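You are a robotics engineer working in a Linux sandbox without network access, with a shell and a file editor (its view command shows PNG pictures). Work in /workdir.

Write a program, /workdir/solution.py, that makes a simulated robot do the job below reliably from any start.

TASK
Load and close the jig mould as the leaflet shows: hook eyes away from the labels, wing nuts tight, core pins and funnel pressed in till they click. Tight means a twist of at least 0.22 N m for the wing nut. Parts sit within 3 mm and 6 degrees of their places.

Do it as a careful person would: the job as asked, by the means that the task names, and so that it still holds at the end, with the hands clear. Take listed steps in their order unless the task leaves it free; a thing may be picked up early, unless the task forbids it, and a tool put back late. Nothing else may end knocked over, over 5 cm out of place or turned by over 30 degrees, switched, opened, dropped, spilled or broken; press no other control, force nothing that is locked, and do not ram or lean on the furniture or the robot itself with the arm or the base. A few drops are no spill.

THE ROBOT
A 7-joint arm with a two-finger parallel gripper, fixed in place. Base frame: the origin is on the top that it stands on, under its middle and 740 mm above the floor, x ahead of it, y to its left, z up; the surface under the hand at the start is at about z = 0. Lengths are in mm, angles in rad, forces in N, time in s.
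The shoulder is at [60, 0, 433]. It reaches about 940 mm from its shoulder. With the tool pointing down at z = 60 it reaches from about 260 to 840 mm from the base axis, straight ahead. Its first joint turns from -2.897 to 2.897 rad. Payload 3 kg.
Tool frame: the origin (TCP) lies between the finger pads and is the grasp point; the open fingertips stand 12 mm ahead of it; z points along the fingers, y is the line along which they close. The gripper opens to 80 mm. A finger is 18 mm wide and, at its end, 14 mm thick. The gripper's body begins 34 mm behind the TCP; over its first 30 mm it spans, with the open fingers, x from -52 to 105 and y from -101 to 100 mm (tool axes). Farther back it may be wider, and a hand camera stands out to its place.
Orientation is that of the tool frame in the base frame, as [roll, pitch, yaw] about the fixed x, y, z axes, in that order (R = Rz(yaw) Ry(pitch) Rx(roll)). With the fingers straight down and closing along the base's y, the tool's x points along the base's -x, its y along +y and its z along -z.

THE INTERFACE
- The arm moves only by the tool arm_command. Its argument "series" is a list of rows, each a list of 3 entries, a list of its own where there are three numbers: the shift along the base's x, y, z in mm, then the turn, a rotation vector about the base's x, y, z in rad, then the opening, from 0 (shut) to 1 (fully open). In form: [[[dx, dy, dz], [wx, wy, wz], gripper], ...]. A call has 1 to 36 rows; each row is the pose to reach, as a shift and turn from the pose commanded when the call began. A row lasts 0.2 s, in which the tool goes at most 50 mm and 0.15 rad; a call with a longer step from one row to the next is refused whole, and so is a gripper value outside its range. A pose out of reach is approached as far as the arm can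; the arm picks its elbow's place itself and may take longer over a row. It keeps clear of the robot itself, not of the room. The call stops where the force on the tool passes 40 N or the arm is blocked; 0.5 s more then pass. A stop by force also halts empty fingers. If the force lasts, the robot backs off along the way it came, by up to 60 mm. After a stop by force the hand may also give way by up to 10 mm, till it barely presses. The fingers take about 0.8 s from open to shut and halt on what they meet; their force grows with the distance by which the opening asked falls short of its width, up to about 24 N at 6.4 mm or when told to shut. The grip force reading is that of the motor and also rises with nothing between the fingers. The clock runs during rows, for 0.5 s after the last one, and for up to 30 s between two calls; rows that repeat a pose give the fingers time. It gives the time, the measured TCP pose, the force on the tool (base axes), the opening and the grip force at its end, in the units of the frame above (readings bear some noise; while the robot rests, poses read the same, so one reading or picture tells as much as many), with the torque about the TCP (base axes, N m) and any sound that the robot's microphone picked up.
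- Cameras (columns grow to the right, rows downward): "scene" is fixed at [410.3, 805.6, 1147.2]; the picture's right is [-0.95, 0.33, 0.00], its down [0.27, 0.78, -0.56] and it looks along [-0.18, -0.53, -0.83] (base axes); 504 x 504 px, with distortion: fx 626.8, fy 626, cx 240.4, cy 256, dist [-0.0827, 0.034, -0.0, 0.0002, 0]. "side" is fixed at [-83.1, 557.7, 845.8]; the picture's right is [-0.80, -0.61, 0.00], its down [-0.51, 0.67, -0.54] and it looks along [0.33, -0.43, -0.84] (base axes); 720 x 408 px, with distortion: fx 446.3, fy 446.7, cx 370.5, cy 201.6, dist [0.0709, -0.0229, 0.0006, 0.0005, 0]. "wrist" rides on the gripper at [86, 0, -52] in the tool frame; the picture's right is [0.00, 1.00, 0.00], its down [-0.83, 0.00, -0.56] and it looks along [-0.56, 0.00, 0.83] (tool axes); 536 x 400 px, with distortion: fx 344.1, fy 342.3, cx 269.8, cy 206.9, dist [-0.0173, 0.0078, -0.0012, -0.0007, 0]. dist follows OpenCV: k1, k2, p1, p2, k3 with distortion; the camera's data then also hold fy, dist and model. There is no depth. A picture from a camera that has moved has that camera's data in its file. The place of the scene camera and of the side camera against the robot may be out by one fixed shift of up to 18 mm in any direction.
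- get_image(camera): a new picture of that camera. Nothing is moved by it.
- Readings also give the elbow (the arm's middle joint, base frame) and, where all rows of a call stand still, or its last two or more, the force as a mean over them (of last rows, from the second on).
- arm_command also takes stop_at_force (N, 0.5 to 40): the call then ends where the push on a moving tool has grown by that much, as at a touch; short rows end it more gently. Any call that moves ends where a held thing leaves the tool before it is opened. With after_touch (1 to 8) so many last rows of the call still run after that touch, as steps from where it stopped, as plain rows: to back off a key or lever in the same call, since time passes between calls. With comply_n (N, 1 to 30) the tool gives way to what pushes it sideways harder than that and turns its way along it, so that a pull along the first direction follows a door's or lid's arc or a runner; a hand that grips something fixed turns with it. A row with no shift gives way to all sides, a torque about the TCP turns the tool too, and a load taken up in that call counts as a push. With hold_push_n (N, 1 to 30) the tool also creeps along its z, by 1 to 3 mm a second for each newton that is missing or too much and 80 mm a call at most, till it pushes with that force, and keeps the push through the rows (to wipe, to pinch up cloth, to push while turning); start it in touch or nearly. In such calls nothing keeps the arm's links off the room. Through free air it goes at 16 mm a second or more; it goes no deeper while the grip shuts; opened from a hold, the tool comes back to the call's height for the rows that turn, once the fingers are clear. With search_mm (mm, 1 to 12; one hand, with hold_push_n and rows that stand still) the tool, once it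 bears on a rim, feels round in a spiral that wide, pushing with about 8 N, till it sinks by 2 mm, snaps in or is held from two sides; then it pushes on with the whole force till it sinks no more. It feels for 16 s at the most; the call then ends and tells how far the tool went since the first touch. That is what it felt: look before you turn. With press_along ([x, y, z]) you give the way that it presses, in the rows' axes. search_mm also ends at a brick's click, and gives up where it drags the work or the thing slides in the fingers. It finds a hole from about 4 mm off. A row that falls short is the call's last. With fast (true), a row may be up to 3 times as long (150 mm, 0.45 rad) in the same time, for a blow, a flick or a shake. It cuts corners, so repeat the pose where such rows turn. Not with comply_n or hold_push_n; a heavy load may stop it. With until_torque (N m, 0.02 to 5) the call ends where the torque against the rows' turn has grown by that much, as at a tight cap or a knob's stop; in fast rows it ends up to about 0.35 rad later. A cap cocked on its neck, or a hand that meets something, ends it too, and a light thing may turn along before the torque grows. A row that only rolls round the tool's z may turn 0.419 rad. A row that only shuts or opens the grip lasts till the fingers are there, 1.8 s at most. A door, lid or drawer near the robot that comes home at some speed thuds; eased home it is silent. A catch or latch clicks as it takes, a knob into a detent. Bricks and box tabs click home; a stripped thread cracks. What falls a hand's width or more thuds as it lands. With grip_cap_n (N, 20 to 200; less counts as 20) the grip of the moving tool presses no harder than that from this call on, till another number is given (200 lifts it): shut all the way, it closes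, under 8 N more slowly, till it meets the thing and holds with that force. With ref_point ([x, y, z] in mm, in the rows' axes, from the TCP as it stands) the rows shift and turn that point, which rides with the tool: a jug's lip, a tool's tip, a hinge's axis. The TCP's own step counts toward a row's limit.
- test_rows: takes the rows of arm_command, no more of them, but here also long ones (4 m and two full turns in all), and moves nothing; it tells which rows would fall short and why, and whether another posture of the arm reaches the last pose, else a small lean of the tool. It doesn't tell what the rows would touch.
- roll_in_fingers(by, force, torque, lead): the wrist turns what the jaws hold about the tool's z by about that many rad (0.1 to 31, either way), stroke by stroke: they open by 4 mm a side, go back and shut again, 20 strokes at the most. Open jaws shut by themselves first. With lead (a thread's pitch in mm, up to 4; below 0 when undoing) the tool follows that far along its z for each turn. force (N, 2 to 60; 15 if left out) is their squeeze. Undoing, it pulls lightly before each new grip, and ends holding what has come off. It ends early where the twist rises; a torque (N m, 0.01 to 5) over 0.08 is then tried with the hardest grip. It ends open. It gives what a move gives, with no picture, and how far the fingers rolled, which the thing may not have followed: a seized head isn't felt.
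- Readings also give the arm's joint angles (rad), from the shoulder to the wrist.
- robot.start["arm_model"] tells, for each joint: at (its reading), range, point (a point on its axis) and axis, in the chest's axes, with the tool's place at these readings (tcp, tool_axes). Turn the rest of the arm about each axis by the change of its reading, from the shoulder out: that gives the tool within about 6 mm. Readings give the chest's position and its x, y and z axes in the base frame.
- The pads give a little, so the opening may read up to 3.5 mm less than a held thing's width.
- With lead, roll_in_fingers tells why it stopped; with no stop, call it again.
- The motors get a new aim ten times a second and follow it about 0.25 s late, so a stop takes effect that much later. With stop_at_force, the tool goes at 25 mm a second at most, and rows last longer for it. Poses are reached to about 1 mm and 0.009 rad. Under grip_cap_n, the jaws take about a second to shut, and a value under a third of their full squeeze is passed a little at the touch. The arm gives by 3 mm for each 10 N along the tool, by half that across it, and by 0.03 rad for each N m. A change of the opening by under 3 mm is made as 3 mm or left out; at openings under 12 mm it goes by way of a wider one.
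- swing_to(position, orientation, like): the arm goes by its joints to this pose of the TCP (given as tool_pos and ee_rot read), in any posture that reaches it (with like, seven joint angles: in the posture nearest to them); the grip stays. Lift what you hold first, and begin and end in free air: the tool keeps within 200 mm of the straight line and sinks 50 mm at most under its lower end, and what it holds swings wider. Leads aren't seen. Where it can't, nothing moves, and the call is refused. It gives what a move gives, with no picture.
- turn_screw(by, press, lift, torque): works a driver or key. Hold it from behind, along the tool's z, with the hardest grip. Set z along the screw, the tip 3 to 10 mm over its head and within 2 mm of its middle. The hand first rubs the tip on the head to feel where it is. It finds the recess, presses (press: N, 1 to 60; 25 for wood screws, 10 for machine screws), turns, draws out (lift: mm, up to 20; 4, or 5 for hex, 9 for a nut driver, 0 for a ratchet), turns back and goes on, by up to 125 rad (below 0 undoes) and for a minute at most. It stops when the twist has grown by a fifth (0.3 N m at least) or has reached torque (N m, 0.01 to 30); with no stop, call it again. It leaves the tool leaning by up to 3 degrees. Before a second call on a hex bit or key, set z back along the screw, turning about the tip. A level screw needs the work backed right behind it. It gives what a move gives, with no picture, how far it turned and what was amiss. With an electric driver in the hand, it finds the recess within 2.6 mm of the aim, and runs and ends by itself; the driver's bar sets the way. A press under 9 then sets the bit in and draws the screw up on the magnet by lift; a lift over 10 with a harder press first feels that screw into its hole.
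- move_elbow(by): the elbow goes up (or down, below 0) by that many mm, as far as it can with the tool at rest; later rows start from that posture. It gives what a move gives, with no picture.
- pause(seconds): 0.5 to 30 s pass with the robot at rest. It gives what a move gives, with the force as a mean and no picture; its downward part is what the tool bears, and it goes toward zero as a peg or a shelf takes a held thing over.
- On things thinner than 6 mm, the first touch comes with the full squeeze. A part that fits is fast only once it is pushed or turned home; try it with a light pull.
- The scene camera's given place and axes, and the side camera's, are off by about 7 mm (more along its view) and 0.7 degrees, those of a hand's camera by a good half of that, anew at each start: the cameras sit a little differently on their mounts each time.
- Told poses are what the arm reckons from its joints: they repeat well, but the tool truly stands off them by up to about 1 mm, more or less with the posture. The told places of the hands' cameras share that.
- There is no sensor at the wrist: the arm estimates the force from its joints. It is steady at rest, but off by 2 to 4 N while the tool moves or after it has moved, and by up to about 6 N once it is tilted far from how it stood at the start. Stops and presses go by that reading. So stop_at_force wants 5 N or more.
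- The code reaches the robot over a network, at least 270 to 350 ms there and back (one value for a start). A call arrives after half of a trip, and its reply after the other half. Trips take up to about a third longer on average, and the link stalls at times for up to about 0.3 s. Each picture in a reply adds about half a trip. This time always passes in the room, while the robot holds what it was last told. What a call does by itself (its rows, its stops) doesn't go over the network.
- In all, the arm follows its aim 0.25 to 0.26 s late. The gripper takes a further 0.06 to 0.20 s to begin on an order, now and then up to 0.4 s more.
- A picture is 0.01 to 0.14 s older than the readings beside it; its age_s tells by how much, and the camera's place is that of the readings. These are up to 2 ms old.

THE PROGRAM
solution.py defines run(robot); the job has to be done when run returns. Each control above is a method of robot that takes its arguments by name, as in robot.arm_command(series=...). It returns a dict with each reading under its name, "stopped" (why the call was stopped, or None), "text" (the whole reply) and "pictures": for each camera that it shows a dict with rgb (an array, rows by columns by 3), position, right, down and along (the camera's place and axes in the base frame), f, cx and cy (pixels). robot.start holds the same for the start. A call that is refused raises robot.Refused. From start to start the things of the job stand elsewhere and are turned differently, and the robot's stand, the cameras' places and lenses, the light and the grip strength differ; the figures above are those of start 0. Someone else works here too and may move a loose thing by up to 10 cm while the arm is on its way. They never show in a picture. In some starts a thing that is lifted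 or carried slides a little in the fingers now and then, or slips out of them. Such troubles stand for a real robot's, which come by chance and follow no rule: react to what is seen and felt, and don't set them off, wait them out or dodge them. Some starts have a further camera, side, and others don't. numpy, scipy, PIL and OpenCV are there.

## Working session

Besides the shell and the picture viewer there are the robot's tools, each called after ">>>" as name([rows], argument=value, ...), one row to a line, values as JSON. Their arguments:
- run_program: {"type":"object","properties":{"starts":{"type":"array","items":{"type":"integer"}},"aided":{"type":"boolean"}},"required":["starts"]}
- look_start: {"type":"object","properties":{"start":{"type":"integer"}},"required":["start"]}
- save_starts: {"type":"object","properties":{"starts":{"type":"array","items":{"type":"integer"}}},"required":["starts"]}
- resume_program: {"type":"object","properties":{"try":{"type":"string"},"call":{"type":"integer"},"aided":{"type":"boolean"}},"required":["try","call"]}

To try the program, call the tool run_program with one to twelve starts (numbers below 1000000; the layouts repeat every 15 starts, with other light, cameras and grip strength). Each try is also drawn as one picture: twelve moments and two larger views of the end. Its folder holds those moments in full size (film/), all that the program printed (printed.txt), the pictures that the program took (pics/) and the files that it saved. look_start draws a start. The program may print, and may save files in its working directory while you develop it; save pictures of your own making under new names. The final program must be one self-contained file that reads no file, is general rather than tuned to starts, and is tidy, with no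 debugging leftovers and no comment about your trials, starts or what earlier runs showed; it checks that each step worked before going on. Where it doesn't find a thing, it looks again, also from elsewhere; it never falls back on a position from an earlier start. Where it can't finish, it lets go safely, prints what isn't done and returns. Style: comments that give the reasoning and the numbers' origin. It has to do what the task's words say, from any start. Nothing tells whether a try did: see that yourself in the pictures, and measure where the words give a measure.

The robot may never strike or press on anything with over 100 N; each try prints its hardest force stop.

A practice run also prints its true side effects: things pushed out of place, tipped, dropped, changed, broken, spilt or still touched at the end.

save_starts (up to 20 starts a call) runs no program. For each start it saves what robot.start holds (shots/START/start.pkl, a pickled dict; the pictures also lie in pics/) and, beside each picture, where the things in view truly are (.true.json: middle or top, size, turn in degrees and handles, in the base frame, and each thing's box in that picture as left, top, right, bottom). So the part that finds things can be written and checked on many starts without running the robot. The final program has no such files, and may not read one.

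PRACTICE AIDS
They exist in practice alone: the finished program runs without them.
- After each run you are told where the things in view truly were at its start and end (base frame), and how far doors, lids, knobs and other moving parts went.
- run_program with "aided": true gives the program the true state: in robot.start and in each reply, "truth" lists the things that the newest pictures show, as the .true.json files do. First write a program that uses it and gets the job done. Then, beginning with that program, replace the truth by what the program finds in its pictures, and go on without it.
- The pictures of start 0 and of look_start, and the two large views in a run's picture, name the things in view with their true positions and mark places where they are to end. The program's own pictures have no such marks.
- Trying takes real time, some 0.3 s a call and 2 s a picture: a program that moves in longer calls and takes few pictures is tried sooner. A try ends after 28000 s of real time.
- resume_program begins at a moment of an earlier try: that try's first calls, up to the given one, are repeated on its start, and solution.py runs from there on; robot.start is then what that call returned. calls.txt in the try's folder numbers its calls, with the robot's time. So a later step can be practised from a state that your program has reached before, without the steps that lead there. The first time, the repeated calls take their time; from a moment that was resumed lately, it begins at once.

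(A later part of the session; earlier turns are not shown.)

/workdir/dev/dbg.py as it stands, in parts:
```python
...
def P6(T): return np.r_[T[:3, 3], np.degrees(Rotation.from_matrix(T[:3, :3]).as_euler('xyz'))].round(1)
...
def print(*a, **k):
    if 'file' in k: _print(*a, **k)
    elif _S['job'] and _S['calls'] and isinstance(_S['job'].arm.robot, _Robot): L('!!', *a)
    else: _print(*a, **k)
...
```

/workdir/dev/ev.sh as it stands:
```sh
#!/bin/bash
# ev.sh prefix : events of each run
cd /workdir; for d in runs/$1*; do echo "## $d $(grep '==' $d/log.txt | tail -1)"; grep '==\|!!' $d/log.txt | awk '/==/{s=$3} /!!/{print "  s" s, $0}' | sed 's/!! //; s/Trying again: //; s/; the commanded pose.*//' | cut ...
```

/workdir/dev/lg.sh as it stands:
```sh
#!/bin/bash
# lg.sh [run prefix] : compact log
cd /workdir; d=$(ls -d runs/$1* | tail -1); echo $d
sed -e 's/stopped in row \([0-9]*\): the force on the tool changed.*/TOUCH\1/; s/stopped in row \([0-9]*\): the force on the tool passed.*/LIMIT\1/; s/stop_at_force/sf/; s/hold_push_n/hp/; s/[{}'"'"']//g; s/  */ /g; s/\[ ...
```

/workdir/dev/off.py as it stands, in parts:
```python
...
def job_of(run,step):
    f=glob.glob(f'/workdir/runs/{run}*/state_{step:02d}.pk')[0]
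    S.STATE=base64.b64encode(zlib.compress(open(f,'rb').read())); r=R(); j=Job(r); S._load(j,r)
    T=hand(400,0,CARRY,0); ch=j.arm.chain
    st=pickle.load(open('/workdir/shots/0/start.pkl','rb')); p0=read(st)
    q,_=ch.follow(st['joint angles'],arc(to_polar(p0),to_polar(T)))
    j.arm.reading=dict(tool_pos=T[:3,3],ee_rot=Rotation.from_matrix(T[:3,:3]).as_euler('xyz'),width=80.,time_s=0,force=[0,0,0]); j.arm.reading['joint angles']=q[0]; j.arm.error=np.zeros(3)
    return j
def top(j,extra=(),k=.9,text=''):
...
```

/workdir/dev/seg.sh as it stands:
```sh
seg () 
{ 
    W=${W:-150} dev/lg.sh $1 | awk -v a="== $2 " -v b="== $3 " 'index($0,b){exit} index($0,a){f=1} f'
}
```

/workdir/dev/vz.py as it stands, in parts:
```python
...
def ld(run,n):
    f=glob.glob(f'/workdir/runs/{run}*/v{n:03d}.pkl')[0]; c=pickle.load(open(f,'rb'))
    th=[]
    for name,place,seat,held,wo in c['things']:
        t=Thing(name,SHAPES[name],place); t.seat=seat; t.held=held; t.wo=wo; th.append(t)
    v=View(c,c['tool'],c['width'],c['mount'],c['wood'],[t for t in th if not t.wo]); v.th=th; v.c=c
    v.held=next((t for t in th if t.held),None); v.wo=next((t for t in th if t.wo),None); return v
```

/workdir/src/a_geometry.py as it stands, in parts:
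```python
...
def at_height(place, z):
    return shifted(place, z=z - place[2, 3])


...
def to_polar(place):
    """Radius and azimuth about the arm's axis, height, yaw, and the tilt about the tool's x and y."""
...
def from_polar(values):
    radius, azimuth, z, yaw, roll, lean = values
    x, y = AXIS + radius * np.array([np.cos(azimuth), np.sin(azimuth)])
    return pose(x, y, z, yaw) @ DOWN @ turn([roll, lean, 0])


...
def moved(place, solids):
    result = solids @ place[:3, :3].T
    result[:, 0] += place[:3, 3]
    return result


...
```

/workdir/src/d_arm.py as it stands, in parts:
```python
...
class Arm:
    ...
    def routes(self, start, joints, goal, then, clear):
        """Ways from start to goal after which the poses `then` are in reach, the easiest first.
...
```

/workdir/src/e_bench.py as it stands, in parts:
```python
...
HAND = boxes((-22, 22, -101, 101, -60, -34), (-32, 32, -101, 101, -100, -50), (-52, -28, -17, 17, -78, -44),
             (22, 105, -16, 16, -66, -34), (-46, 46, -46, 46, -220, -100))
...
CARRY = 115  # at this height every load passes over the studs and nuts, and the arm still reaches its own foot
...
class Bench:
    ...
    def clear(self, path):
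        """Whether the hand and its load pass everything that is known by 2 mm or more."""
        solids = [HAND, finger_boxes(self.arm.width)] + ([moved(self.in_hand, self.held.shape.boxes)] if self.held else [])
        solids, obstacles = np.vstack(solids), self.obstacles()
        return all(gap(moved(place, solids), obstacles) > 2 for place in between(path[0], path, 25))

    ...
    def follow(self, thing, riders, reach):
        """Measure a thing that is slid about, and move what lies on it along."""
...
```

>>> run_program(starts=[135,137,139,140,141,142,143,145], aided=true)

```text
start 135: the program ran to its end; ended at 4222 s after 2400 calls; force stops 0; side effects: none; picture: runs/049_start135/film.png
truly, at the start (base frame, mm): mould base middle [245.0, 65.0, 32.0], turned -90.0 degrees; cavity insert middle [176.0, 350.0, 9.0], turned -70.0 degrees; heavy jig hook middle [206.0, -156.0, 19.0], turned -107.0 degrees; cavity insert middle [388.0, 281.0, 9.0], turned -69.0 degrees; heavy jig hook middle [192.0, -202.0, 19.0], turned -107.0 degrees; cavity insert middle [433.0, 347.0, 9.0], turned -102.0 degrees; heavy jig hook middle [178.0, -248.0, 19.0], turned -107.0 degrees; cavity insert middle [162.0, 242.0, 9.0], turned -67.0 degrees; heavy jig hook middle [165.0, -294.0, 19.0], turned -107.0 degrees; dowel pin middle [358.0, -174.0, 27.0], turned -85.0 degrees; dowel pin middle [361.0, -222.0, 27.0], turned -85.0 degrees; mould cover middle [421.0, 62.0, 16.0], turned -87.0 degrees; thick washer middle [190.0, 421.0, 4.0], turned -96.0 degrees; thick washer middle [256.0, 437.0, 4.0], turned -118.0 degrees; wing nut middle [314.0, 334.0, 11.0], turned -49.0 degrees; wing nut middle [335.0, 413.0, 11.0], turned -106.0 degrees
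truly, at the end (base frame, mm): mould base middle [251.0, 64.0, 32.0], turned -91.0 degrees; cavity insert middle [253.0, 136.0, 27.0], turned -91.0 degrees; heavy jig hook middle [246.0, -7.0, 35.0], turned -93.0 degrees; cavity insert middle [252.0, 88.0, 27.0], turned -91.0 degrees; heavy jig hook middle [250.0, 136.0, 35.0], turned -90.0 degrees; cavity insert middle [251.0, 40.0, 27.0], turned -91.0 degrees; heavy jig hook middle [248.0, 89.0, 35.0], turned -90.0 degrees; cavity insert middle [250.0, -8.0, 27.0], turned -91.0 degrees; heavy jig hook middle [247.0, 41.0, 35.0], turned -91.0 degrees; dowel pin middle [371.0, -180.0, 27.0], turned -74.0 degrees; dowel pin middle [95.0, 485.0, 6.0], turned -16.0 degrees; mould cover middle [252.0, 64.0, 52.0], turned -91.0 degrees; thick washer middle [229.0, -49.0, 50.0], turned 22.0 degrees; thick washer middle [234.0, 177.0, 50.0], turned -7.0 degrees; wing nut middle [229.0, -49.0, 64.0], turned -84.0 degrees; wing nut middle [234.0, 177.0, 65.0], turned 5.0 degrees

start 137: the program ran to its end; ended at 3561 s after 2034 calls; force stops 0; side effects: none; picture: runs/049_start137/film.png
truly, at the start (base frame, mm): mould base middle [290.0, -56.0, 32.0], turned -135.0 degrees; cavity insert middle [312.0, 174.0, 9.0], turned -152.0 degrees; heavy jig hook middle [205.0, -223.0, 19.0], turned -135.0 degrees; cavity insert middle [516.0, 19.0, 9.0], turned -152.0 degrees; heavy jig hook middle [171.0, -257.0, 19.0], turned -135.0 degrees; cavity insert middle [503.0, 131.0, 9.0], turned -144.0 degrees; heavy jig hook middle [137.0, -291.0, 19.0], turned -135.0 degrees; cavity insert middle [281.0, 100.0, 9.0], turned -157.0 degrees; heavy jig hook middle [103.0, -325.0, 19.0], turned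 -135.0 degrees; dowel pin middle [285.0, -345.0, 27.0], turned -122.0 degrees; dowel pin middle [259.0, -386.0, 27.0], turned -122.0 degrees; mould cover middle [399.0, -150.0, 16.0], turned -127.0 degrees; thick washer middle [391.0, 232.0, 4.0], turned -106.0 degrees; thick washer middle [550.0, 234.0, 4.0], turned -167.0 degrees; wing nut middle [593.0, 106.0, 11.0], turned -77.0 degrees; wing nut middle [609.0, 221.0, 11.0], turned -131.0 degrees
truly, at the end (base frame, mm): mould base middle [294.0, -60.0, 32.0], turned -136.0 degrees; cavity insert middle [345.0, -10.0, 27.0], turned -136.0 degrees; heavy jig hook middle [344.0, -8.0, 35.0], turned -136.0 degrees; cavity insert middle [312.0, -43.0, 27.0], turned -136.0 degrees; heavy jig hook middle [311.0, -41.0, 35.0], turned -136.0 degrees; cavity insert middle [276.0, -77.0, 27.0], turned -136.0 degrees; heavy jig hook middle [240.0, -108.0, 35.0], turned -137.0 degrees; cavity insert middle [242.0, -110.0, 27.0], turned -136.0 degrees; heavy jig hook middle [276.0, -74.0, 35.0], turned -135.0 degrees; dowel pin middle [229.0, -155.0, 34.0], turned -12.0 degrees; dowel pin middle [392.0, 1.0, 34.0], turned -103.0 degrees; mould cover middle [294.0, -59.0, 54.0], turned -136.0 degrees; thick washer middle [199.0, -124.0, 55.0], turned 7.0 degrees; thick washer middle [362.0, 33.0, 49.0], turned -138.0 degrees; wing nut middle [331.0, 171.0, 11.0], turned -123.0 degrees; wing nut middle [361.0, 33.0, 64.0], turned -29.0 degrees

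start 139: the simulator could not run this start; take another

start 140: the program ran to its end; ended at 3822 s after 2005 calls; force stops 0; side effects: none; picture: runs/049_start140/film.png
truly, at the start (base frame, mm): mould base middle [245.0, 65.0, 32.0], turned -90.0 degrees; cavity insert middle [89.0, 290.0, 9.0], turned -120.0 degrees; heavy jig hook middle [154.0, -166.0, 19.0], turned -110.0 degrees; cavity insert middle [389.0, 286.0, 9.0], turned -95.0 degrees; heavy jig hook middle [137.0, -211.0, 19.0], turned -110.0 degrees; cavity insert middle [311.0, 353.0, 9.0], turned -77.0 degrees; heavy jig hook middle [121.0, -256.0, 19.0], turned -110.0 degrees; cavity insert middle [245.0, 277.0, 9.0], turned -118.0 degrees; heavy jig hook middle [105.0, -302.0, 19.0], turned -110.0 degrees; dowel pin middle [451.0, -160.0, 27.0], turned -119.0 degrees; dowel pin middle [428.0, -201.0, 27.0], turned -119.0 degrees; mould cover middle [405.0, 74.0, 16.0], turned -72.0 degrees; thick washer middle [139.0, 352.0, 4.0], turned -81.0 degrees; thick washer middle [172.0, 302.0, 4.0], turned -120.0 degrees; wing nut middle [321.0, 432.0, 11.0], turned -95.0 degrees; wing nut middle [411.0, 417.0, 11.0], turned -107.0 degrees
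truly, at the end (base frame, mm): mould base middle [251.0, 65.0, 32.0], turned -90.0 degrees; cavity insert middle [251.0, 138.0, 27.0], turned -90.0 degrees; heavy jig hook middle [246.0, -5.0, 35.0], turned -89.0 degrees; cavity insert middle [251.0, 90.0, 27.0], turned -90.0 degrees; heavy jig hook middle [151.0, -220.0, 19.0], turned -115.0 degrees; heavy jig hook middle [249.0, 137.0, 35.0], turned -92.0 degrees; heavy jig hook middle [247.0, 41.0, 35.0], turned -89.0 degrees; dowel pin middle [275.0, -47.0, 34.0], turned 82.0 degrees; dowel pin middle [276.0, 178.0, 34.0], turned 34.0 degrees; mould cover middle [252.0, 66.0, 52.0], turned -90.0 degrees; thick washer middle [232.0, 178.0, 50.0], turned 20.0 degrees; thick washer middle [231.0, -48.0, 50.0], turned -41.0 degrees; wing nut middle [231.0, -48.0, 64.0], turned -74.0 degrees; wing nut middle [231.0, 178.0, 65.0], turned 26.0 degrees; core pin middle [275.0, 143.0, 49.0], turned -73.0 degrees; core pin middle [275.0, 47.0, 49.0], turned 96.0 degrees

start 141: the program ran to its end; ended at 3903 s after 2115 calls; force stops 2, the hardest at 52 N; side effects: none; picture: runs/049_start141/film.png
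truly, at the start (base frame, mm): mould base middle [245.0, -335.0, 32.0], turned -90.0 degrees; cavity insert middle [185.0, -48.0, 9.0], turned -91.0 degrees; heavy jig hook middle [91.0, -550.0, 19.0], turned -78.0 degrees; cavity insert middle [415.0, -170.0, 9.0], turned -117.0 degrees; heavy jig hook middle [101.0, -597.0, 19.0], turned -78.0 degrees; cavity insert middle [358.0, -60.0, 9.0], turned -56.0 degrees; heavy jig hook middle [111.0, -644.0, 19.0], turned -78.0 degrees; cavity insert middle [269.0, -163.0, 9.0], turned -95.0 degrees; heavy jig hook middle [121.0, -691.0, 19.0], turned -78.0 degrees; dowel pin middle [452.0, -564.0, 27.0], turned -117.0 degrees; dowel pin middle [430.0, -607.0, 27.0], turned -117.0 degrees; mould cover middle [439.0, -348.0, 16.0], turned -90.0 degrees; thick washer middle [280.0, -92.0, 4.0], turned -57.0 degrees; thick washer middle [216.0, 30.0, 4.0], turned -123.0 degrees; wing nut middle [298.0, 53.0, 11.0], turned -93.0 degrees; wing nut middle [272.0, -39.0, 11.0], turned -155.0 degrees
truly, at the end (base frame, mm): mould base middle [244.0, -335.0, 32.0], turned -90.0 degrees; cavity insert middle [244.0, -263.0, 27.0], turned -90.0 degrees; heavy jig hook middle [242.0, -407.0, 35.0], turned -89.0 degrees; cavity insert middle [244.0, -311.0, 27.0], turned -90.0 degrees; heavy jig hook middle [241.0, -311.0, 35.0], turned -90.0 degrees; cavity insert middle [244.0, -359.0, 27.0], turned -90.0 degrees; heavy jig hook middle [242.0, -358.0, 35.0], turned -90.0 degrees; cavity insert middle [244.0, -407.0, 27.0], turned -90.0 degrees; heavy jig hook middle [240.0, -263.0, 35.0], turned -90.0 degrees; dowel pin middle [269.0, -448.0, 34.0], turned -98.0 degrees; dowel pin middle [267.0, -222.0, 34.0], turned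 82.0 degrees; mould cover middle [244.0, -335.0, 52.0], turned -90.0 degrees; thick washer middle [224.0, -222.0, 50.0], turned -50.0 degrees; thick washer middle [225.0, -448.0, 50.0], turned -115.0 degrees; wing nut middle [224.0, -448.0, 64.0], turned -114.0 degrees; wing nut middle [223.0, -222.0, 65.0], turned 160.0 degrees

start 142: the program ran to its end; ended at 2695 s after 1634 calls; force stops 2, the hardest at 40 N; side effects: none; picture: runs/049_start142/film.png
truly, at the start (base frame, mm): mould base middle [245.0, -335.0, 32.0], turned -90.0 degrees; cavity insert middle [182.0, -32.0, 9.0], turned -95.0 degrees; heavy jig hook middle [93.0, -539.0, 19.0], turned -64.0 degrees; cavity insert middle [391.0, -113.0, 9.0], turned -81.0 degrees; heavy jig hook middle [114.0, -582.0, 19.0], turned -64.0 degrees; cavity insert middle [345.0, -49.0, 9.0], turned -84.0 degrees; heavy jig hook middle [135.0, -625.0, 19.0], turned -64.0 degrees; cavity insert middle [92.0, -219.0, 9.0], turned -69.0 degrees; heavy jig hook middle [157.0, -668.0, 19.0], turned -64.0 degrees; dowel pin middle [372.0, -569.0, 27.0], turned -57.0 degrees; dowel pin middle [398.0, -610.0, 27.0], turned -57.0 degrees; mould cover middle [415.0, -333.0, 16.0], turned -80.0 degrees; thick washer middle [263.0, -92.0, 4.0], turned -66.0 degrees; thick washer middle [258.0, -6.0, 4.0], turned -88.0 degrees; wing nut middle [233.0, 77.0, 11.0], turned -47.0 degrees; wing nut middle [392.0, 68.0, 11.0], turned -155.0 degrees
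truly, at the end (base frame, mm): mould base middle [250.0, -349.0, 32.0], turned -90.0 degrees; cavity insert middle [250.0, -277.0, 27.0], turned -90.0 degrees; cavity insert middle [250.0, -325.0, 27.0], turned -90.0 degrees; cavity insert middle [250.0, -373.0, 27.0], turned -90.0 degrees; heavy jig hook middle [245.0, -327.0, 35.0], turned -91.0 degrees; heavy jig hook middle [247.0, -277.0, 35.0], turned -89.0 degrees; dowel pin middle [274.0, -236.0, 34.0], turned -12.0 degrees; dowel pin middle [273.0, -462.0, 34.0], turned 33.0 degrees; mould cover middle [250.0, -349.0, 52.0], turned -90.0 degrees; thick washer middle [229.0, -462.0, 50.0], turned 156.0 degrees; thick washer middle [231.0, -236.0, 50.0], turned -88.0 degrees; wing nut middle [229.0, -462.0, 64.0], turned -110.0 degrees; wing nut middle [230.0, -236.0, 65.0], turned -22.0 degrees; core pin middle [273.0, -272.0, 49.0], turned 10.0 degrees; core pin middle [273.0, -320.0, 49.0], turned 18.0 degrees; core pin middle [273.0, -368.0, 49.0], turned -15.0 degrees

start 143: the program ran to its end; ended at 2490 s after 1515 calls; force stops 0; side effects: none; picture: runs/049_start143/film.png
truly, at the start (base frame, mm): mould base middle [245.0, 65.0, 32.0], turned -90.0 degrees; cavity insert middle [158.0, 345.0, 9.0], turned -82.0 degrees; heavy jig hook middle [189.0, -125.0, 19.0], turned -82.0 degrees; cavity insert middle [423.0, 246.0, 9.0], turned -79.0 degrees; heavy jig hook middle [195.0, -172.0, 19.0], turned -82.0 degrees; cavity insert middle [381.0, 331.0, 9.0], turned -105.0 degrees; heavy jig hook middle [202.0, -220.0, 19.0], turned -82.0 degrees; cavity insert middle [314.0, 233.0, 9.0], turned -96.0 degrees; heavy jig hook middle [209.0, -267.0, 19.0], turned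 -82.0 degrees; dowel pin middle [439.0, -187.0, 27.0], turned -117.0 degrees; dowel pin middle [417.0, -230.0, 27.0], turned -117.0 degrees; mould cover middle [360.0, 35.0, 16.0], turned -88.0 degrees; thick washer middle [181.0, 422.0, 4.0], turned -89.0 degrees; thick washer middle [244.0, 422.0, 4.0], turned -86.0 degrees; wing nut middle [297.0, 416.0, 11.0], turned -109.0 degrees; wing nut middle [492.0, 347.0, 11.0], turned -121.0 degrees
truly, at the end (base frame, mm): mould base middle [266.0, 75.0, 32.0], turned -91.0 degrees; cavity insert middle [267.0, 147.0, 27.0], turned -91.0 degrees; heavy jig hook middle [262.0, 4.0, 35.0], turned -90.0 degrees; cavity insert middle [267.0, 99.0, 27.0], turned -91.0 degrees; heavy jig hook middle [265.0, 147.0, 35.0], turned -90.0 degrees; cavity insert middle [266.0, 51.0, 27.0], turned -91.0 degrees; heavy jig hook middle [263.0, 99.0, 35.0], turned -89.0 degrees; cavity insert middle [265.0, 3.0, 27.0], turned -91.0 degrees; heavy jig hook middle [262.0, 51.0, 35.0], turned -90.0 degrees; dowel pin middle [289.0, -38.0, 34.0], turned 83.0 degrees; dowel pin middle [293.0, 187.0, 34.0], turned 33.0 degrees; mould cover middle [267.0, 76.0, 52.0], turned -91.0 degrees; thick washer middle [249.0, 188.0, 50.0], turned 22.0 degrees; thick washer middle [245.0, -38.0, 50.0], turned 66.0 degrees; wing nut middle [248.0, 188.0, 65.0], turned -11.0 degrees; wing nut middle [244.0, -38.0, 64.0], turned -26.0 degrees

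start 145: the program ran to its end; ended at 2490 s after 1479 calls; force stops 1, the hardest at 40 N; side effects: none; picture: runs/049_start145/film.png
truly, at the start (base frame, mm): mould base middle [245.0, 65.0, 32.0], turned -90.0 degrees; cavity insert middle [127.0, 317.0, 9.0], turned -124.0 degrees; heavy jig hook middle [226.0, -147.0, 19.0], turned -102.0 degrees; cavity insert middle [369.0, 272.0, 9.0], turned -104.0 degrees; heavy jig hook middle [216.0, -194.0, 19.0], turned -102.0 degrees; cavity insert middle [314.0, 361.0, 9.0], turned -93.0 degrees; heavy jig hook middle [206.0, -241.0, 19.0], turned -102.0 degrees; cavity insert middle [245.0, 246.0, 9.0], turned -126.0 degrees; heavy jig hook middle [195.0, -288.0, 19.0], turned -102.0 degrees; dowel pin middle [361.0, -186.0, 27.0], turned -82.0 degrees; dowel pin middle [368.0, -233.0, 27.0], turned -82.0 degrees; mould cover middle [413.0, 84.0, 16.0], turned -76.0 degrees; thick washer middle [212.0, 393.0, 4.0], turned -79.0 degrees; thick washer middle [197.0, 347.0, 4.0], turned -73.0 degrees; wing nut middle [272.0, 456.0, 11.0], turned -33.0 degrees; wing nut middle [390.0, 336.0, 11.0], turned -139.0 degrees
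truly, at the end (base frame, mm): mould base middle [269.0, 76.0, 32.0], turned -90.0 degrees; cavity insert middle [269.0, 148.0, 27.0], turned -90.0 degrees; heavy jig hook middle [266.0, 5.0, 35.0], turned -89.0 degrees; cavity insert middle [269.0, 100.0, 27.0], turned -90.0 degrees; heavy jig hook middle [266.0, 147.0, 35.0], turned -91.0 degrees; cavity insert middle [269.0, 52.0, 27.0], turned -90.0 degrees; heavy jig hook middle [266.0, 100.0, 35.0], turned -89.0 degrees; cavity insert middle [269.0, 4.0, 27.0], turned -90.0 degrees; heavy jig hook middle [266.0, 52.0, 35.0], turned -88.0 degrees; dowel pin middle [293.0, -37.0, 34.0], turned 146.0 degrees; dowel pin middle [293.0, 189.0, 34.0], turned 146.0 degrees; mould cover middle [269.0, 76.0, 52.0], turned -90.0 degrees; thick washer middle [249.0, -37.0, 50.0], turned 21.0 degrees; thick washer middle [249.0, 188.0, 50.0], turned 112.0 degrees; wing nut middle [249.0, -37.0, 64.0], turned -30.0 degrees; wing nut middle [249.0, 189.0, 65.0], turned 26.0 degrees
```

```bash
cd /workdir; ls -d runs/049*; dev/ev.sh 049 | grep -v "injected\.$" | cut -c1-125
```

```text
runs/049_start135
runs/049_start137
runs/049_start139
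runs/049_start140
runs/049_start141
runs/049_start142
runs/049_start143
runs/049_start145
## runs/049_start135 [2400] == end t 4221.5 cpu 908 wall 4912
  s1 [54] INJECTED red insert f 0.85 [245. 138.] lean 0.0
  s3 [237] INJECTED yellow insert f 1.0 [230.  19.] lean 0.0
  s8 [516] INJECTED hook f 1.0 [268.  -2.] lean -0.35
  s8 [549] the fingers did not close on the hook.
  s8 [580] the fingers did not close on the hook.
  s8 [609] DROP hook at [324.3, 90.7, 113.2] t 1067.9 
  s8 [609] the arm stopped in row 6: the held thing left the tool.
  s8 [653] FAILED Trouble(Trouble('the hook does not lie in its place')) 
  s10 [688] INJECTED dowel f 0 [ 352. -192.] lean 0.0
  s10 [745] DROP dowel at [73.5, 412.7, 114.9] t 1322.9 
  s10 [752] the dowel is no longer in the fingers as it was.
  s10 [844] the dowel was not found again.
  s10 [987] no way to the dowel.
  s10 [1075] FAILED Trouble(NoWay('no way to the dowel')) 
  s11 [1155] no way to the dowel.
  s11 [1246] no way to the dowel.
  s11 [1346] the fingers did not close on the dowel.
  s11 [1441] no way to the dowel.
  s11 [1546] FAILED Trouble(NoWay('no way to the dowel')) 
  s16 [1583] INJECTED cover f 0.85 [201.  74.] lean -0.0
  s16 [1635] the cover does not go down.
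  s16 [1659] the cover does not go down.
  s16 [1680] the cover does not go down.
  s27 [2071] INJECTED core pin lift [ 306. -225.]
  s29 [2158] INJECTED core pin lift [ 315. -321.]
  s29 [2219] DROP core pin at [340.0, 263.0, 116.9] t 3900.9 heard: thud
  s29 [2219] the arm stopped in row 8: the held thing left the tool.
  s31 [2354] INJECTED funnel lift [ 368. -292.]
  s32 [2400] The mould is loaded and closed.
## runs/049_start137 [2034] == end t 3560.9 cpu 642 wall 4802
  s2 [148] INJECTED blue insert lift [510.  33.]
  s4 [292] INJECTED green insert lift [289.  79.]
  s6 [419] INJECTED hook lift [ 184. -254.]
  s6 [446] the fingers touched something on their way to the hook.
  s11 [608] INJECTED dowel f 0.5 [ 265. -235.] lean 0.0
  s16 [867] the cover does not go over the dowels.
  s18 [957] INJECTED washer f 0.85 [404.   6.] lean -0.0
  s22 [1140] INJECTED wing nut lift [594. 105.]
  s22 [1181] the wing nut does not take the thread.
  s22 [1232] the wing nut does not take the thread.
  s22 [1286] the wing nut does not take the thread.
  s22 [1337] FAILED Trouble(Trouble('the wing nut does not take the thread')) 
  s27 [1447] INJECTED core pin lift [ 214. -359.]
  s29 [1581] INJECTED core pin f 0 [ 256. -257.] lean 0.6
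  s29 [1704] the core pin did not click home.
  s29 [1754] the core pin did not click home.
  s29 [1860] the core pin did not click home.
  s32 [2034] The mould is loaded and closed.
## runs/049_start139 [501] == 32 clearing the hand t 906.8 cpu 1363 wall 2811 
  s1 [105] INJECTED red insert f 0.7 [254. 153.] lean 0.6
  s3 [289] DROP yellow insert at [244.3, 355.8, 43.3] t 516.8 
  s3 [298] the yellow insert is no longer in the fingers as it was.
  s3 [361] the arm stopped in row 21: the arm was blocked (arm near the robot's body).
  s3 [451] the yellow insert was not found again.
  s3 [500] the mould was not found again.
  s3 [501] FAILED Trouble(Lost('the yellow insert was not found again')) 
  s4 [501] no room can be made round the green insert.
  s4 [501] no room can be made round the green insert.
  s4 [501] no room can be made round the green insert.
  s4 [501] no room can be made round the green insert.
  s4 [501] FAILED Trouble(NoWay('no room can be made round the green insert')) 
  s5 [501] no room can be made round the rack.
  s5 [501] no room can be made round the rack.
  s5 [501] no room can be made round the rack.
  s5 [501] no room can be made round the rack.
  s5 [501] FAILED Trouble(NoWay('no room can be made round the rack')) 
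  s6 [501] no room can be made round the rack.
  s6 [501] no room can be made round the rack.
  s6 [501] no room can be made round the rack.
  s6 [501] no room can be made round the rack.
  s6 [501] FAILED Trouble(NoWay('no room can be made round the rack')) 
  s7 [501] FAILED IndexError('list index out of range') Traceback (most recent call last):
  s8 [501] FAILED IndexError('list index out of range') Traceback (most recent call last):
  s10 [501] no way to the dowel.
  s10 [501] no way to the dowel.
  s10 [501] no way to the dowel.
  s10 [501] no way to the dowel.
  s10 [501] FAILED Trouble(NoWay('no way to the dowel')) 
  s11 [501] no way to the dowel.
  s11 [501] no way to the dowel.
  s11 [501] no way to the dowel.
  s11 [501] no way to the dowel.
  s11 [501] FAILED Trouble(NoWay('no way to the dowel')) 
  s12 [501] no room can be made round the rack.
  s12 [501] no room can be made round the rack.
  s12 [501] no room can be made round the rack.
  s12 [501] no room can be made round the rack.
  s12 [501] FAILED Trouble(NoWay('no room can be made round the rack')) 
  s13 [501] no room can be made round the rack.
  s13 [501] no room can be made round the rack.
  s13 [501] no room can be made round the rack.
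  s13 [501] no room can be made round the rack.
  s13 [501] FAILED Trouble(NoWay('no room can be made round the rack')) 
  s14 [501] FAILED IndexError('list index out of range') t call last):
  s15 [501] FAILED IndexError('list index out of range') t call last):
  s16 [501] no way to the cover.
  s16 [501] no way to the cover.
  s16 [501] no way to the cover.
  s16 [501] no way to the cover.
  s16 [501] FAILED Trouble(NoWay('no way to the cover')) 
  s17 [501] FAILED IndexError('list index out of range') 611, in _go_on
  s18 [501] no room can be made round the washer.
  s18 [501] no room can be made round the washer.
  s18 [501] no room can be made round the washer.
  s18 [501] no room can be made round the washer.
  s18 [501] FAILED Trouble(NoWay('no room can be made round the washer')) 
  s19 [501] no room can be made round the washer.
  s19 [501] no room can be made round the washer.
  s19 [501] no room can be made round the washer.
  s19 [501] no room can be made round the washer.
  s19 [501] FAILED Trouble(NoWay('no room can be made round the washer')) 
  s20 [501] no way to the wing nut.
  s20 [501] no way to the wing nut.
  s20 [501] no way to the wing nut.
  s20 [501] no way to the wing nut.
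  s20 [501] FAILED Trouble(NoWay('no way to the wing nut')) 
  s21 [501] FAILED ValueError('min() iterable argument is empty') Traceback (most recent call last):
  s22 [501] no way to the wing nut.
  s22 [501] no way to the wing nut.
  s22 [501] no way to the wing nut.
  s22 [501] no way to the wing nut.
  s22 [501] FAILED Trouble(NoWay('no way to the wing nut')) 
  s23 [501] FAILED ValueError('min() iterable argument is empty') Traceback (most recent call last):
  s24 [501] FAILED ValueError('min() iterable argument is empty') Traceback (most recent call last):
  s25 [501] FAILED ValueError('min() iterable argument is empty') Traceback (most recent call last):
  s26 [501] FAILED IndexError('list index out of range') ob, *a)
  s27 [501] no way to the core pin.
  s27 [501] no way to the core pin.
  s27 [501] no way to the core pin.
  s27 [501] no way to the core pin.
  s27 [501] FAILED Trouble(NoWay('no way to the core pin')) 
  s28 [501] no way to the core pin.
  s28 [501] no way to the core pin.
  s28 [501] no way to the core pin.
  s28 [501] no way to the core pin.
  s28 [501] FAILED Trouble(NoWay('no way to the core pin')) 
  s29 [501] no way to the core pin.
  s29 [501] no way to the core pin.
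  s29 [501] no way to the core pin.
  s29 [501] no way to the core pin.
  s29 [501] FAILED Trouble(NoWay('no way to the core pin')) 
  s30 [501] no way to the core pin.
  s30 [501] no way to the core pin.
  s30 [501] no way to the core pin.
  s30 [501] no way to the core pin.
  s30 [501] FAILED Trouble(NoWay('no way to the core pin')) 
  s31 [501] no way to the funnel.
  s31 [501] no way to the funnel.
  s31 [501] no way to the funnel.
  s31 [501] no way to the funnel.
  s31 [501] FAILED Trouble(NoWay('no way to the funnel')) 
## runs/049_start140 [2005] == end t 3821.9 cpu 1026 wall 5024
  s1 [72] INJECTED red insert f 0.5 [214. 205.] lean -0.0
  s3 [248] INJECTED yellow insert f 0.5 [303. 112.] lean 0.6
  s6 [442] INJECTED hook f 1.0 [265. 150.] lean -0.35
  s6 [551] the fingers did not close on the hook.
  s6 [649] the fingers did not close on the hook.
  s6 [746] the fingers did not close on the hook.
  s6 [863] FAILED Trouble(Trouble(Lost('the fingers did not close on the hook'))) 
  s8 [977] the hook is not where it was.
  s10 [1090] INJECTED dowel f 1.0 [292. 199.] lean 0.6
  s13 [1231] no room can be made round the rack.
  s13 [1231] no room can be made round the rack.
  s13 [1231] no room can be made round the rack.
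  s13 [1231] no room can be made round the rack.
  s13 [1231] FAILED Trouble(NoWay('no room can be made round the rack')) 
  s19 [1363] INJECTED washer f 0.25 [260. 222.] lean -0.35
  s22 [1566] INJECTED wing nut lift [321. 435.]
  s27 [1765] INJECTED core pin f 0.25 [385. -17.] lean -0.0
  s29 [1899] INJECTED core pin f 0.85 [ 376. -166.] lean 0.6
  s32 [2005] The mould is loaded and closed.
## runs/049_start141 [2115] == end t 3902.5 cpu 814 wall 4912
  s1 [83] INJECTED red insert f 0.5 [ 274. -170.] lean -0.2
  s2 [231] the blue insert is not where it was.
  s4 [419] INJECTED green insert f 1.0 [ 230. -455.] lean 0.0
  s6 [571] INJECTED hook f 1.0 [ 258. -293.] lean 0.0
  s6 [820] no way to the hook.
  s6 [921] the fingers touched something on their way to the hook.
  s6 [1172] no way to the hook.
  s10 [1287] INJECTED dowel f 1.0 [ 259. -221.] lean 0.6
  s18 [1461] INJECTED washer lift [279. -92.]
  s28 [1858] INJECTED core pin f 0.7 [ 298. -369.] lean 0.0
  s28 [1874] the core pin is not where it was.
  s30 [2015] INJECTED core pin lift [ 403. -540.]
  s31 [2071] INJECTED funnel lift [ 397. -671.]
  s32 [2115] The mould is loaded and closed.
## runs/049_start142 [1634] == end t 2694.8 cpu 449 wall 3756
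  s1 [94] INJECTED red insert lift [217.  -8.]
  s3 [277] INJECTED yellow insert f 0.85 [ 253. -375.] lean -0.35
  s7 [486] INJECTED hook lift [  95. -529.]
  s10 [567] INJECTED dowel lift [ 372. -570.]
  s11 [666] the dowel does not go down.
  s11 [756] the dowel is no longer in the fingers as it was.
  s19 [957] INJECTED washer lift [262. -92.]
  s28 [1332] INJECTED core pin f 0.7 [ 303. -405.] lean 0.6
  s29 [1505] INJECTED core pin lift [ 378. -680.]
  s31 [1589] INJECTED funnel lift [ 437. -671.]
  s32 [1634] The mould is loaded and closed.
## runs/049_start143 [1515] == end t 2489.4 cpu 324 wall 3142
  s1 [76] INJECTED red insert lift [144. 343.]
  s3 [247] INJECTED yellow insert lift [366. 334.]
  s8 [491] INJECTED hook f 1.0 [270.   0.] lean -0.35
  s10 [576] INJECTED dowel f 0.85 [314. 156.] lean -0.0
  s16 [746] INJECTED cover lift [349.  35.]
  s16 [804] the cover does not go down.
  s16 [835] the cover does not go down.
  s20 [969] the wing nut is no longer in the fingers as it was.
  s28 [1272] INJECTED core pin lift [ 390. -163.]
  s30 [1358] INJECTED core pin f 1.0 [ 363. -195.] lean 0.6
  s31 [1472] INJECTED funnel f 0.85 [281. 106.] lean -0.0
  s32 [1515] The mould is loaded and closed.
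## runs/049_start145 [1479] == end t 2489.4 cpu 288 wall 3344
  s2 [133] INJECTED blue insert f 0.25 [311. 200.] lean -0.35
  s3 [214] INJECTED yellow insert f 0.5 [300. 115.] lean -0.0
  s6 [393] INJECTED hook f 0 [ 216. -204.] lean 0.0
  s11 [590] INJECTED dowel lift [ 361. -187.]
  s18 [745] INJECTED washer f 0.85 [298. 180.] lean -0.0
  s18 [763] the washer is not where it was.
  s18 [803] the washer does not go onto its stud.
  s22 [977] INJECTED wing nut lift [272. 454.]
  s27 [1234] INJECTED core pin f 0.85 [330. 167.] lean 0.0
  s31 [1433] INJECTED funnel lift [ 377. -306.]
  s32 [1479] The mould is loaded and closed.
```

```bash
cd /workdir; . dev/seg.sh; W=140 seg 049_start139 3 4 | grep -v "cmd sf" | head -90
```

```text
[275] == 3 insert 3 t 494.3 cpu 116 wall 559 
[281] v46 measure yellow insert True err [-1.1 1. -0.] 0.3
[283] v47 measure yellow insert True err [-1.1 1. -0.] 0.3
[287] closed yellow insert w 31.5 of 31.5
[289] cmd z 43.7 F [-0.4, 0.1, -1.2] T 0.01 w 0.0 stopped in row 1: the held thing left the tool; the commande left the tool; the commanded 
[289] !! DROP yellow insert at [244.3, 355.8, 43.3] t 516.8 
[291] picked yellow insert [0. -14. 23.5 180. 0. 90.] w 0.0 q [0.13 0.57 0.73 2.55 -1.23 0.39 -0.93]
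[294] swing [0.145, 0.372, 0.288, 2.719, -1.068, 0.12, -1.539]
[298] !! Trying again: the yellow insert is no longer in the fingers as it was.
[300] v48 seek yellow insert [244. 42.03 98.42]
[310] seen 0.01@[244. 42. 36.] 0.00@[244. 42. 27.] -0.07@[244. 42. 33.]
[319] swing [0.789, 0.37, -0.672, 2.683, -2.171, -0.281, -1.203]
[320] swing [0.564, 0.351, -0.374, 2.602, -2.573, -0.243, -0.745]
[323] seen -0.01@[415. 166. 9.] -0.01@[415. 166. 9.] -0.04@[418. 160. 33.]
[332] seen 0.01@[309. 135. 16.] -0.03@[317. 141. 16.] -0.06@[324. 122. 51.]
[335] swing [1.349, 0.374, -0.689, 2.693, -2.128, -0.279, 1.269]
[341] swing [1.517, 0.389, -0.742, 2.7, -2.075, -0.3, 1.726]
[348] swing [1.325, 0.363, -0.463, 2.602, -2.517, -0.264, -0.112]
[349] swing [1.508, 0.387, -0.705, 2.667, -2.194, -0.297, -0.478]
[350] swing [1.777, 0.487, -0.988, 2.742, -1.859, -0.412, -0.806]
[354] seen 0.04@[180. 115. 42.] 0.02@[182. 116. 16.] -0.00@[180. 115. 42.]
[358] swing [0.77, 0.375, -0.653, 2.66, -2.239, -0.281, -1.119]
[359] swing [0.586, 0.361, -0.405, 2.588, -2.578, -0.264, -0.733]
[361] cmd z 139.9 F [0.8, -0.2, -0.4] T 0.01 w 79.6 stopped in row 21: the arm was blocked (arm near the robots
[361] !! Trying again: the arm stopped in row 21: the arm was blocked (arm near the robots body).
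[361] v60 seek yellow insert [244. 42.03 98.42]
[365] swing [0.452, 0.38, -0.689, 2.684, -2.135, -0.286, 0.667]
[374] swing [0.545, 0.365, -0.517, 2.632, -2.375, -0.262, -0.016]
[377] seen -0.01@[244. 42. 36.] -0.06@[244. 42. 27.] -0.12@[244. 42. 33.]
[383] swing [0.628, 0.358, -0.464, 2.62, -2.447, -0.25, -0.595]
[389] swing [0.675, 0.51, -0.463, 2.332, -2.546, -0.408, -1.189]
[392] seen 0.04@[425. 15. 69.] 0.02@[406. 174. 16.] 0.01@[412. 176. 9.]
[401] seen -0.09@[244. 42. 27.] -0.09@[244. 42. 30.] -0.09@[244. 42. 36.]
[410] swing [1.414, 0.527, -0.536, 2.339, -2.477, -0.426, -1.374]
[413] seen 0.03@[209. 34. 42.] -0.01@[209. 35. 41.] -0.08@[244. 42. 36.]
[416] swing [0.635, 0.513, -0.419, 2.311, -2.625, -0.407, -2.309]
[427] seen -0.13@[178. -103. 75.] -0.15@[181. -102. 44.] -0.16@[244. 42. 36.]
[436] seen 0.02@[244. 42. 30.] 0.01@[247. -184. 16.] -0.01@[244. 42. 36.]
[442] swing [0.209, 0.361, -0.496, 2.632, -2.379, -0.255, -0.346]
[448] swing [0.286, 0.52, -0.511, 2.335, -2.498, -0.421, -0.899]
[451] seen -0.02@[415. -81. 62.] -0.04@[244. 42. 36.] -0.06@[244. 42. 27.]
[451] !! Trying again: the yellow insert was not found again.
[453] cmd z 248.1 F [0.4, -1.4, -1.4] T -0.03 w 79.6 out of reach, approached as fa
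[454] cmd z 250.1 F [0.1, -0.9, -1.3] T 0.04 w 79.6 out of reach, approached as fa
[455] cmd z 251.4 F [0.6, -1.1, -1.4] T 0.1 w 79.6 out of reach, approached as fa
[456] cmd z 254.3 F [1.0, -0.6, -0.3] T 0.08 w 79.6 out of reach, approached as fa
[457] cmd z 257.7 F [0.9, -0.1, -0.7] T -0.02 w 79.6 out of reach, approached as fa
[458] cmd z 259.0 F [1.3, -0.8, -1.8] T 0.01 w 79.6 out of reach, approached as fa
[459] cmd z 260.1 F [2.0, -0.6, -0.9] T 0.03 w 79.6 out of reach, approached as fa
[460] cmd z 260.2 F [1.1, -1.4, -0.5] T 0.1 w 79.6 out of reach, approached as fa
[461] cmd z 261.9 F [0.4, 0.1, -0.9] T 0.06 w 79.6 out of reach, approached as fa
[462] cmd z 262.6 F [0.9, 0.3, -1.3] T 0.02 w 79.6 out of reach, approached as fa
[463] cmd z 262.6 F [0.9, 0.3, -1.4] T 0.03 w 79.6 out of reach, approached as fa
[464] cmd z 264.3 F [-0.1, -0.9, -0.5] T -0.04 w 79.6 out of reach, approached as fa
[465] cmd z 265.0 F [0.1, -0.8, -1.5] T -0.04 w 79.6 out of reach, approached as fa
[466] cmd z 266.0 F [0.6, -0.9, -1.5] T -0.07 w 79.6 out of reach, approached as fa
[467] cmd z 265.9 F [0.7, 0.2, 0.0] T -0.02 w 79.6 out of reach, approached as fa
[468] cmd z 266.8 F [1.4, -0.4, -1.8] T -0.02 w 79.6 out of reach, approached as fa
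[469] cmd z 267.8 F [0.6, -0.7, -1.8] T -0.06 w 79.6 out of reach, approached as fa
[470] cmd z 268.9 F [1.4, -0.3, -0.1] T 0.06 w 79.6 out of reach, approached as fa
[471] cmd z 274.9 F [-0.6, -0.2, -0.2] T 0.09 w 79.6 out of reach, approached as fa
[472] cmd z 274.8 F [-0.6, -0.2, -0.1] T 0.08 w 79.6 out of reach, approached as fa
[473] cmd z 274.8 F [-0.6, -0.2, -0.2] T 0.08 w 79.6 out of reach, approached as fa
[474] cmd z 275.9 F [0.0, 0.3, -2.0] T 0.03 w 79.6 out of reach, approached as fa
[475] cmd z 275.8 F [0.0, 0.3, -1.9] T 0.04 w 79.6 out of reach, approached as fa
[476] cmd z 275.8 F [0.0, 0.3, -1.9] T 0.04 w 79.6 out of reach, approached as fa
[477] cmd z 276.9 F [0.8, -1.8, -0.8] T 0.02 w 79.6 out of reach, approached as fa
[478] cmd z 277.0 F [0.8, -1.7, -0.8] T 0.02 w 79.6 out of reach, approached as fa
[479] cmd z 277.0 F [0.8, -1.7, -0.8] T 0.03 w 79.6 out of reach, approached as fa
[480] cmd z 277.0 F [0.8, -1.8, -0.8] T 0.03 w 79.6 out of reach, approached as fa
[481] cmd z 278.0 F [1.6, -0.7, -1.2] T 0.05 w 79.6 out of reach, approached as fa
[482] cmd z 280.0 F [2.2, -0.4, -0.1] T -0.04 w 79.6 out of reach, approached as fa
[483] cmd z 281.4 F [1.4, 0.1, -0.8] T -0.09 w 79.6 out of reach, approached as fa
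[484] cmd z 282.3 F [1.8, -0.5, -0.6] T 0.04 w 79.6 out of reach, approached as fa
[485] cmd z 283.9 F [1.0, 0.2, -1.4] T 0.05 w 79.6 out of reach, approached as fa
[486] cmd z 285.7 F [1.1, 0.3, -1.4] T -0.06 w 79.6 out of reach, approached as fa
[487] cmd z 286.9 F [-0.4, -0.4, -0.1] T -0.06 w 79.6 out of reach, approached as fa
[488] cmd z 288.4 F [0.5, -0.7, -0.9] T 0.03 w 79.6 out of reach, approached as fa
[489] cmd z 289.9 F [0.9, -1.1, -0.6] T -0.06 w 79.6 out of reach, approached as fa
[490] cmd z 291.0 F [0.9, -0.4, -1.0] T -0.1 w 79.6 out of reach, approached as fa
[491] cmd z 292.2 F [0.4, -0.2, -0.7] T -0.06 w 79.6 out of reach, approached as fa
[492] cmd z 293.3 F [0.3, -0.5, -1.1] T -0.05 w 79.6 out of reach, approached as fa
[493] cmd z 295.1 F [1.3, -0.8, -1.1] T 0.04 w 79.6 out of reach, approached as fa
[494] cmd z 297.3 F [0.8, -1.2, -0.8] T 0.04 w 79.6 out of reach, approached as fa
[495] cmd z 298.2 F [1.1, -0.8, -0.9] T 0.14 w 79.6 out of reach, approached as fa
[496] cmd z 299.2 F [0.5, 0.3, -0.6] T -0.08 w 79.6 out of reach, approached as fa
[497] cmd z 301.2 F [0.0, -0.5, -0.2] T -0.09 w 79.6 out of reach, approached as fa
[498] cmd z 301.9 F [-0.3, -0.5, -0.8] T -0.07 w 79.6 out of reach, approached as fa
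[499] cmd z 303.0 F [0.4, -0.6, -1.6] T -0.02 w 79.6 out of reach, approached as fa
[500] cmd z 304.7 F [1.0, -0.7, -0.9] T -0.02 w 79.6 out of reach, approached as fa
```

```bash
cd /workdir/dev; cat > t40.py <<'P'
from off import *
j=job_of('049_start139',4); b,h,a=j.bench,j.hands,j.arm
n=max(int(f[-7:-4]) for f in glob.glob('/workdir/runs/049_start139/v*.pkl')); v=ld('049_start139',n); print(n,P6(v.tool),to_polar(v.tool))
for t in b.things: print(t.name,P6(t.place).round(),t.astray)
q,_=a.chain.follow([0.286,0.52,-0.511,2.335,-2.498,-0.421,-0.899],[v.tool]*6); print(q,_)
a.reading.update(tool_pos=v.tool[:3,3],ee_rot=Rotation.from_matrix(v.tool[:3,:3]).as_euler('xyz')); a.reading['joint angles']=q[0]
az=to_polar(a.place)[1]
for aside in (0,.4,-.4,.8,-.8):
    goal=from_polar([350,az+aside,CARRY,az+aside,0,0]); print(aside,b.clear([goal,at_height(goal,330)]),b.clear([a.place]),len(a.routes(a.place,a.joints,goal,[at_height(goal,330)],b.clear)),len(a.routes(a.place,a.joints,goal,[at_height(goal,330)],lambda p:True)))
cv2.imwrite('/workdir/view/m1.png',top(j,[moved(v.tool,HAND)],k=.7))
P
python t40.py; ls ../runs/049_start139 | grep -v "^v\|state"; cat ../runs/049_start139/printed.txt | head; grep -h "left the tool" ../runs/049*/log.txt | grep cmd | awk '{$1="";print}' | cut -c1-120 | head -20
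```

```text
81 [ 361.98  -25.38  140.74 -179.73    0.16   30.24] [303.05  -0.08 140.74  -2.61   0.    -0.  ]
mould base [244.  66.  -0.   0.   0. -90.] False
leaflet [434.  84.   0.   0.   0. -90.] False
cover [358.  60.   0.   0.  -0. -88.] False
red insert [244. 138.  18.   0.   0. -90.] False
blue insert [244.  90.  18.   0.   0. -90.] False
yellow insert [244.  42.  89.  -0.   0. -90.] True
green insert [203. 260.   0.  -0.   0. -90.] False
funnel [ 365. -300.   18.   -0.    0.    0.] False
core pin [ 350. -210.   18.    0.   -0.   -0.] False
core pin [ 327. -253.   18.   -0.    0.   -0.] False
core pin [ 305. -295.   18.    0.    0.   -0.] False
core pin [ 372. -168.   18.    0.   -0.    0.] False
wing nut [469. 389.  -0.   0.   0.  36.] False
wing nut [289. 476.   0.  -0.  -0. 140.] False
washer [103. 431.  -0.  -0.  -0.   0.] False
washer [380. 349.   0.   0.   0.   0.] False
hook [ 223. -165.   18.   -0.    0. -103.] False
hook [ 189. -304.   18.   -0.    0. -104.] False
hook [ 200. -258.   18.    0.   -0. -104.] False
hook [ 212. -211.   18.    0.   -0. -103.] False
dowel [ 420. -194.    7.   -0.   -0.    0.] False
dowel [ 399. -236.    7.    0.    0.   -0.] False
rack [ 205. -240.   -0.   -0.    0. -104.] False
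holder [ 363. -245.    0.    0.    0. -118.] False
[[ 0.18  0.42 -0.39  2.48 -2.63 -0.32 -1.2 ]] [0.1]
0 True True 0 0
0.4 True True 0 0
-0.4 True True 0 0
0.8 True True 0 0
-0.8 True True 0 0
log.txt
pics
printed.txt
solution.py
 cmd {} z 113.7 F [-0.5, -2.9, 0.3] T 0.06 w 0.0 stopped in row 6: the held thing left the tool; the commande left the t
 cmd {} z 115.2 F [-1.2, -0.6, -0.6] T 0.12 w 0.0 stopped in row 5: the held thing left the tool; the commande left the 
 cmd {'until_torque': 0.45} z 70.1 F [-0.6, -2.7, 0.9] T 0.17 w 14.3 stopped in row 3: the held thing left the tool; the
 cmd {} z 69.9 F [0.1, -0.6, 2.9] T 0.23 w 14.3 stopped in row 1: the held thing left the tool; the commande left the to
 cmd {} z 117.1 F [-1.2, -3.6, 1.1] T 0.11 w 0.0 stopped in row 8: the held thing left the tool; the commande heard: thu
 cmd {} z 43.7 F [-0.4, 0.1, -1.2] T 0.01 w 0.0 stopped in row 1: the held thing left the tool; the commande left the to
 cmd {} z 70.5 F [2.2, -1.0, 0.6] T 0.03 w 14.4 stopped in row 1: the held thing left the tool; the commande left the to
 cmd {} z 63.7 F [-0.8, 0.5, -1.0] T -0.08 w 0.0 stopped in row 18: the held thing left the tool; the command left the t
 cmd {'until_torque': 0.45} z 68.8 F [-1.6, 1.1, 0.8] T -0.18 w 14.3 stopped in row 2: the held thing left the tool; the
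 cmd {'until_torque': 0.45} z 71.2 F [0.1, 0.8, -1.7] T 0.01 w 14.3 stopped in row 3: the held thing left the tool; the 
 cmd {} z 63.1 F [1.2, -2.4, -1.1] T -0.1 w 0.0 stopped in row 15: the held thing left the tool; the command left the to
 cmd {} z 63.3 F [-0.3, 0.0, -0.4] T -0.15 w 0.0 stopped in row 10: the held thing left the tool; the command left the t
 cmd {} z 63.9 F [0.1, 0.7, 0.2] T 0.03 w 0.0 stopped in row 18: the held thing left the tool; the command left the tool
 cmd {} z 69.8 F [-2.0, 0.3, -1.2] T -0.17 w 14.4 stopped in row 1: the held thing left the tool; the commande left the 
 cmd {} z 69.8 F [1.6, -0.2, 0.1] T -0.07 w 14.4 stopped in row 1: the held thing left the tool; the commande left the t
 cmd {} z 63.4 F [0.1, 0.3, -1.0] T -0.12 w 0.0 stopped in row 14: the held thing left the tool; the command left the to
 cmd {} z 63.6 F [-0.3, 0.6, -0.7] T -0.09 w 0.0 stopped in row 10: the held thing left the tool; the command left the t
```

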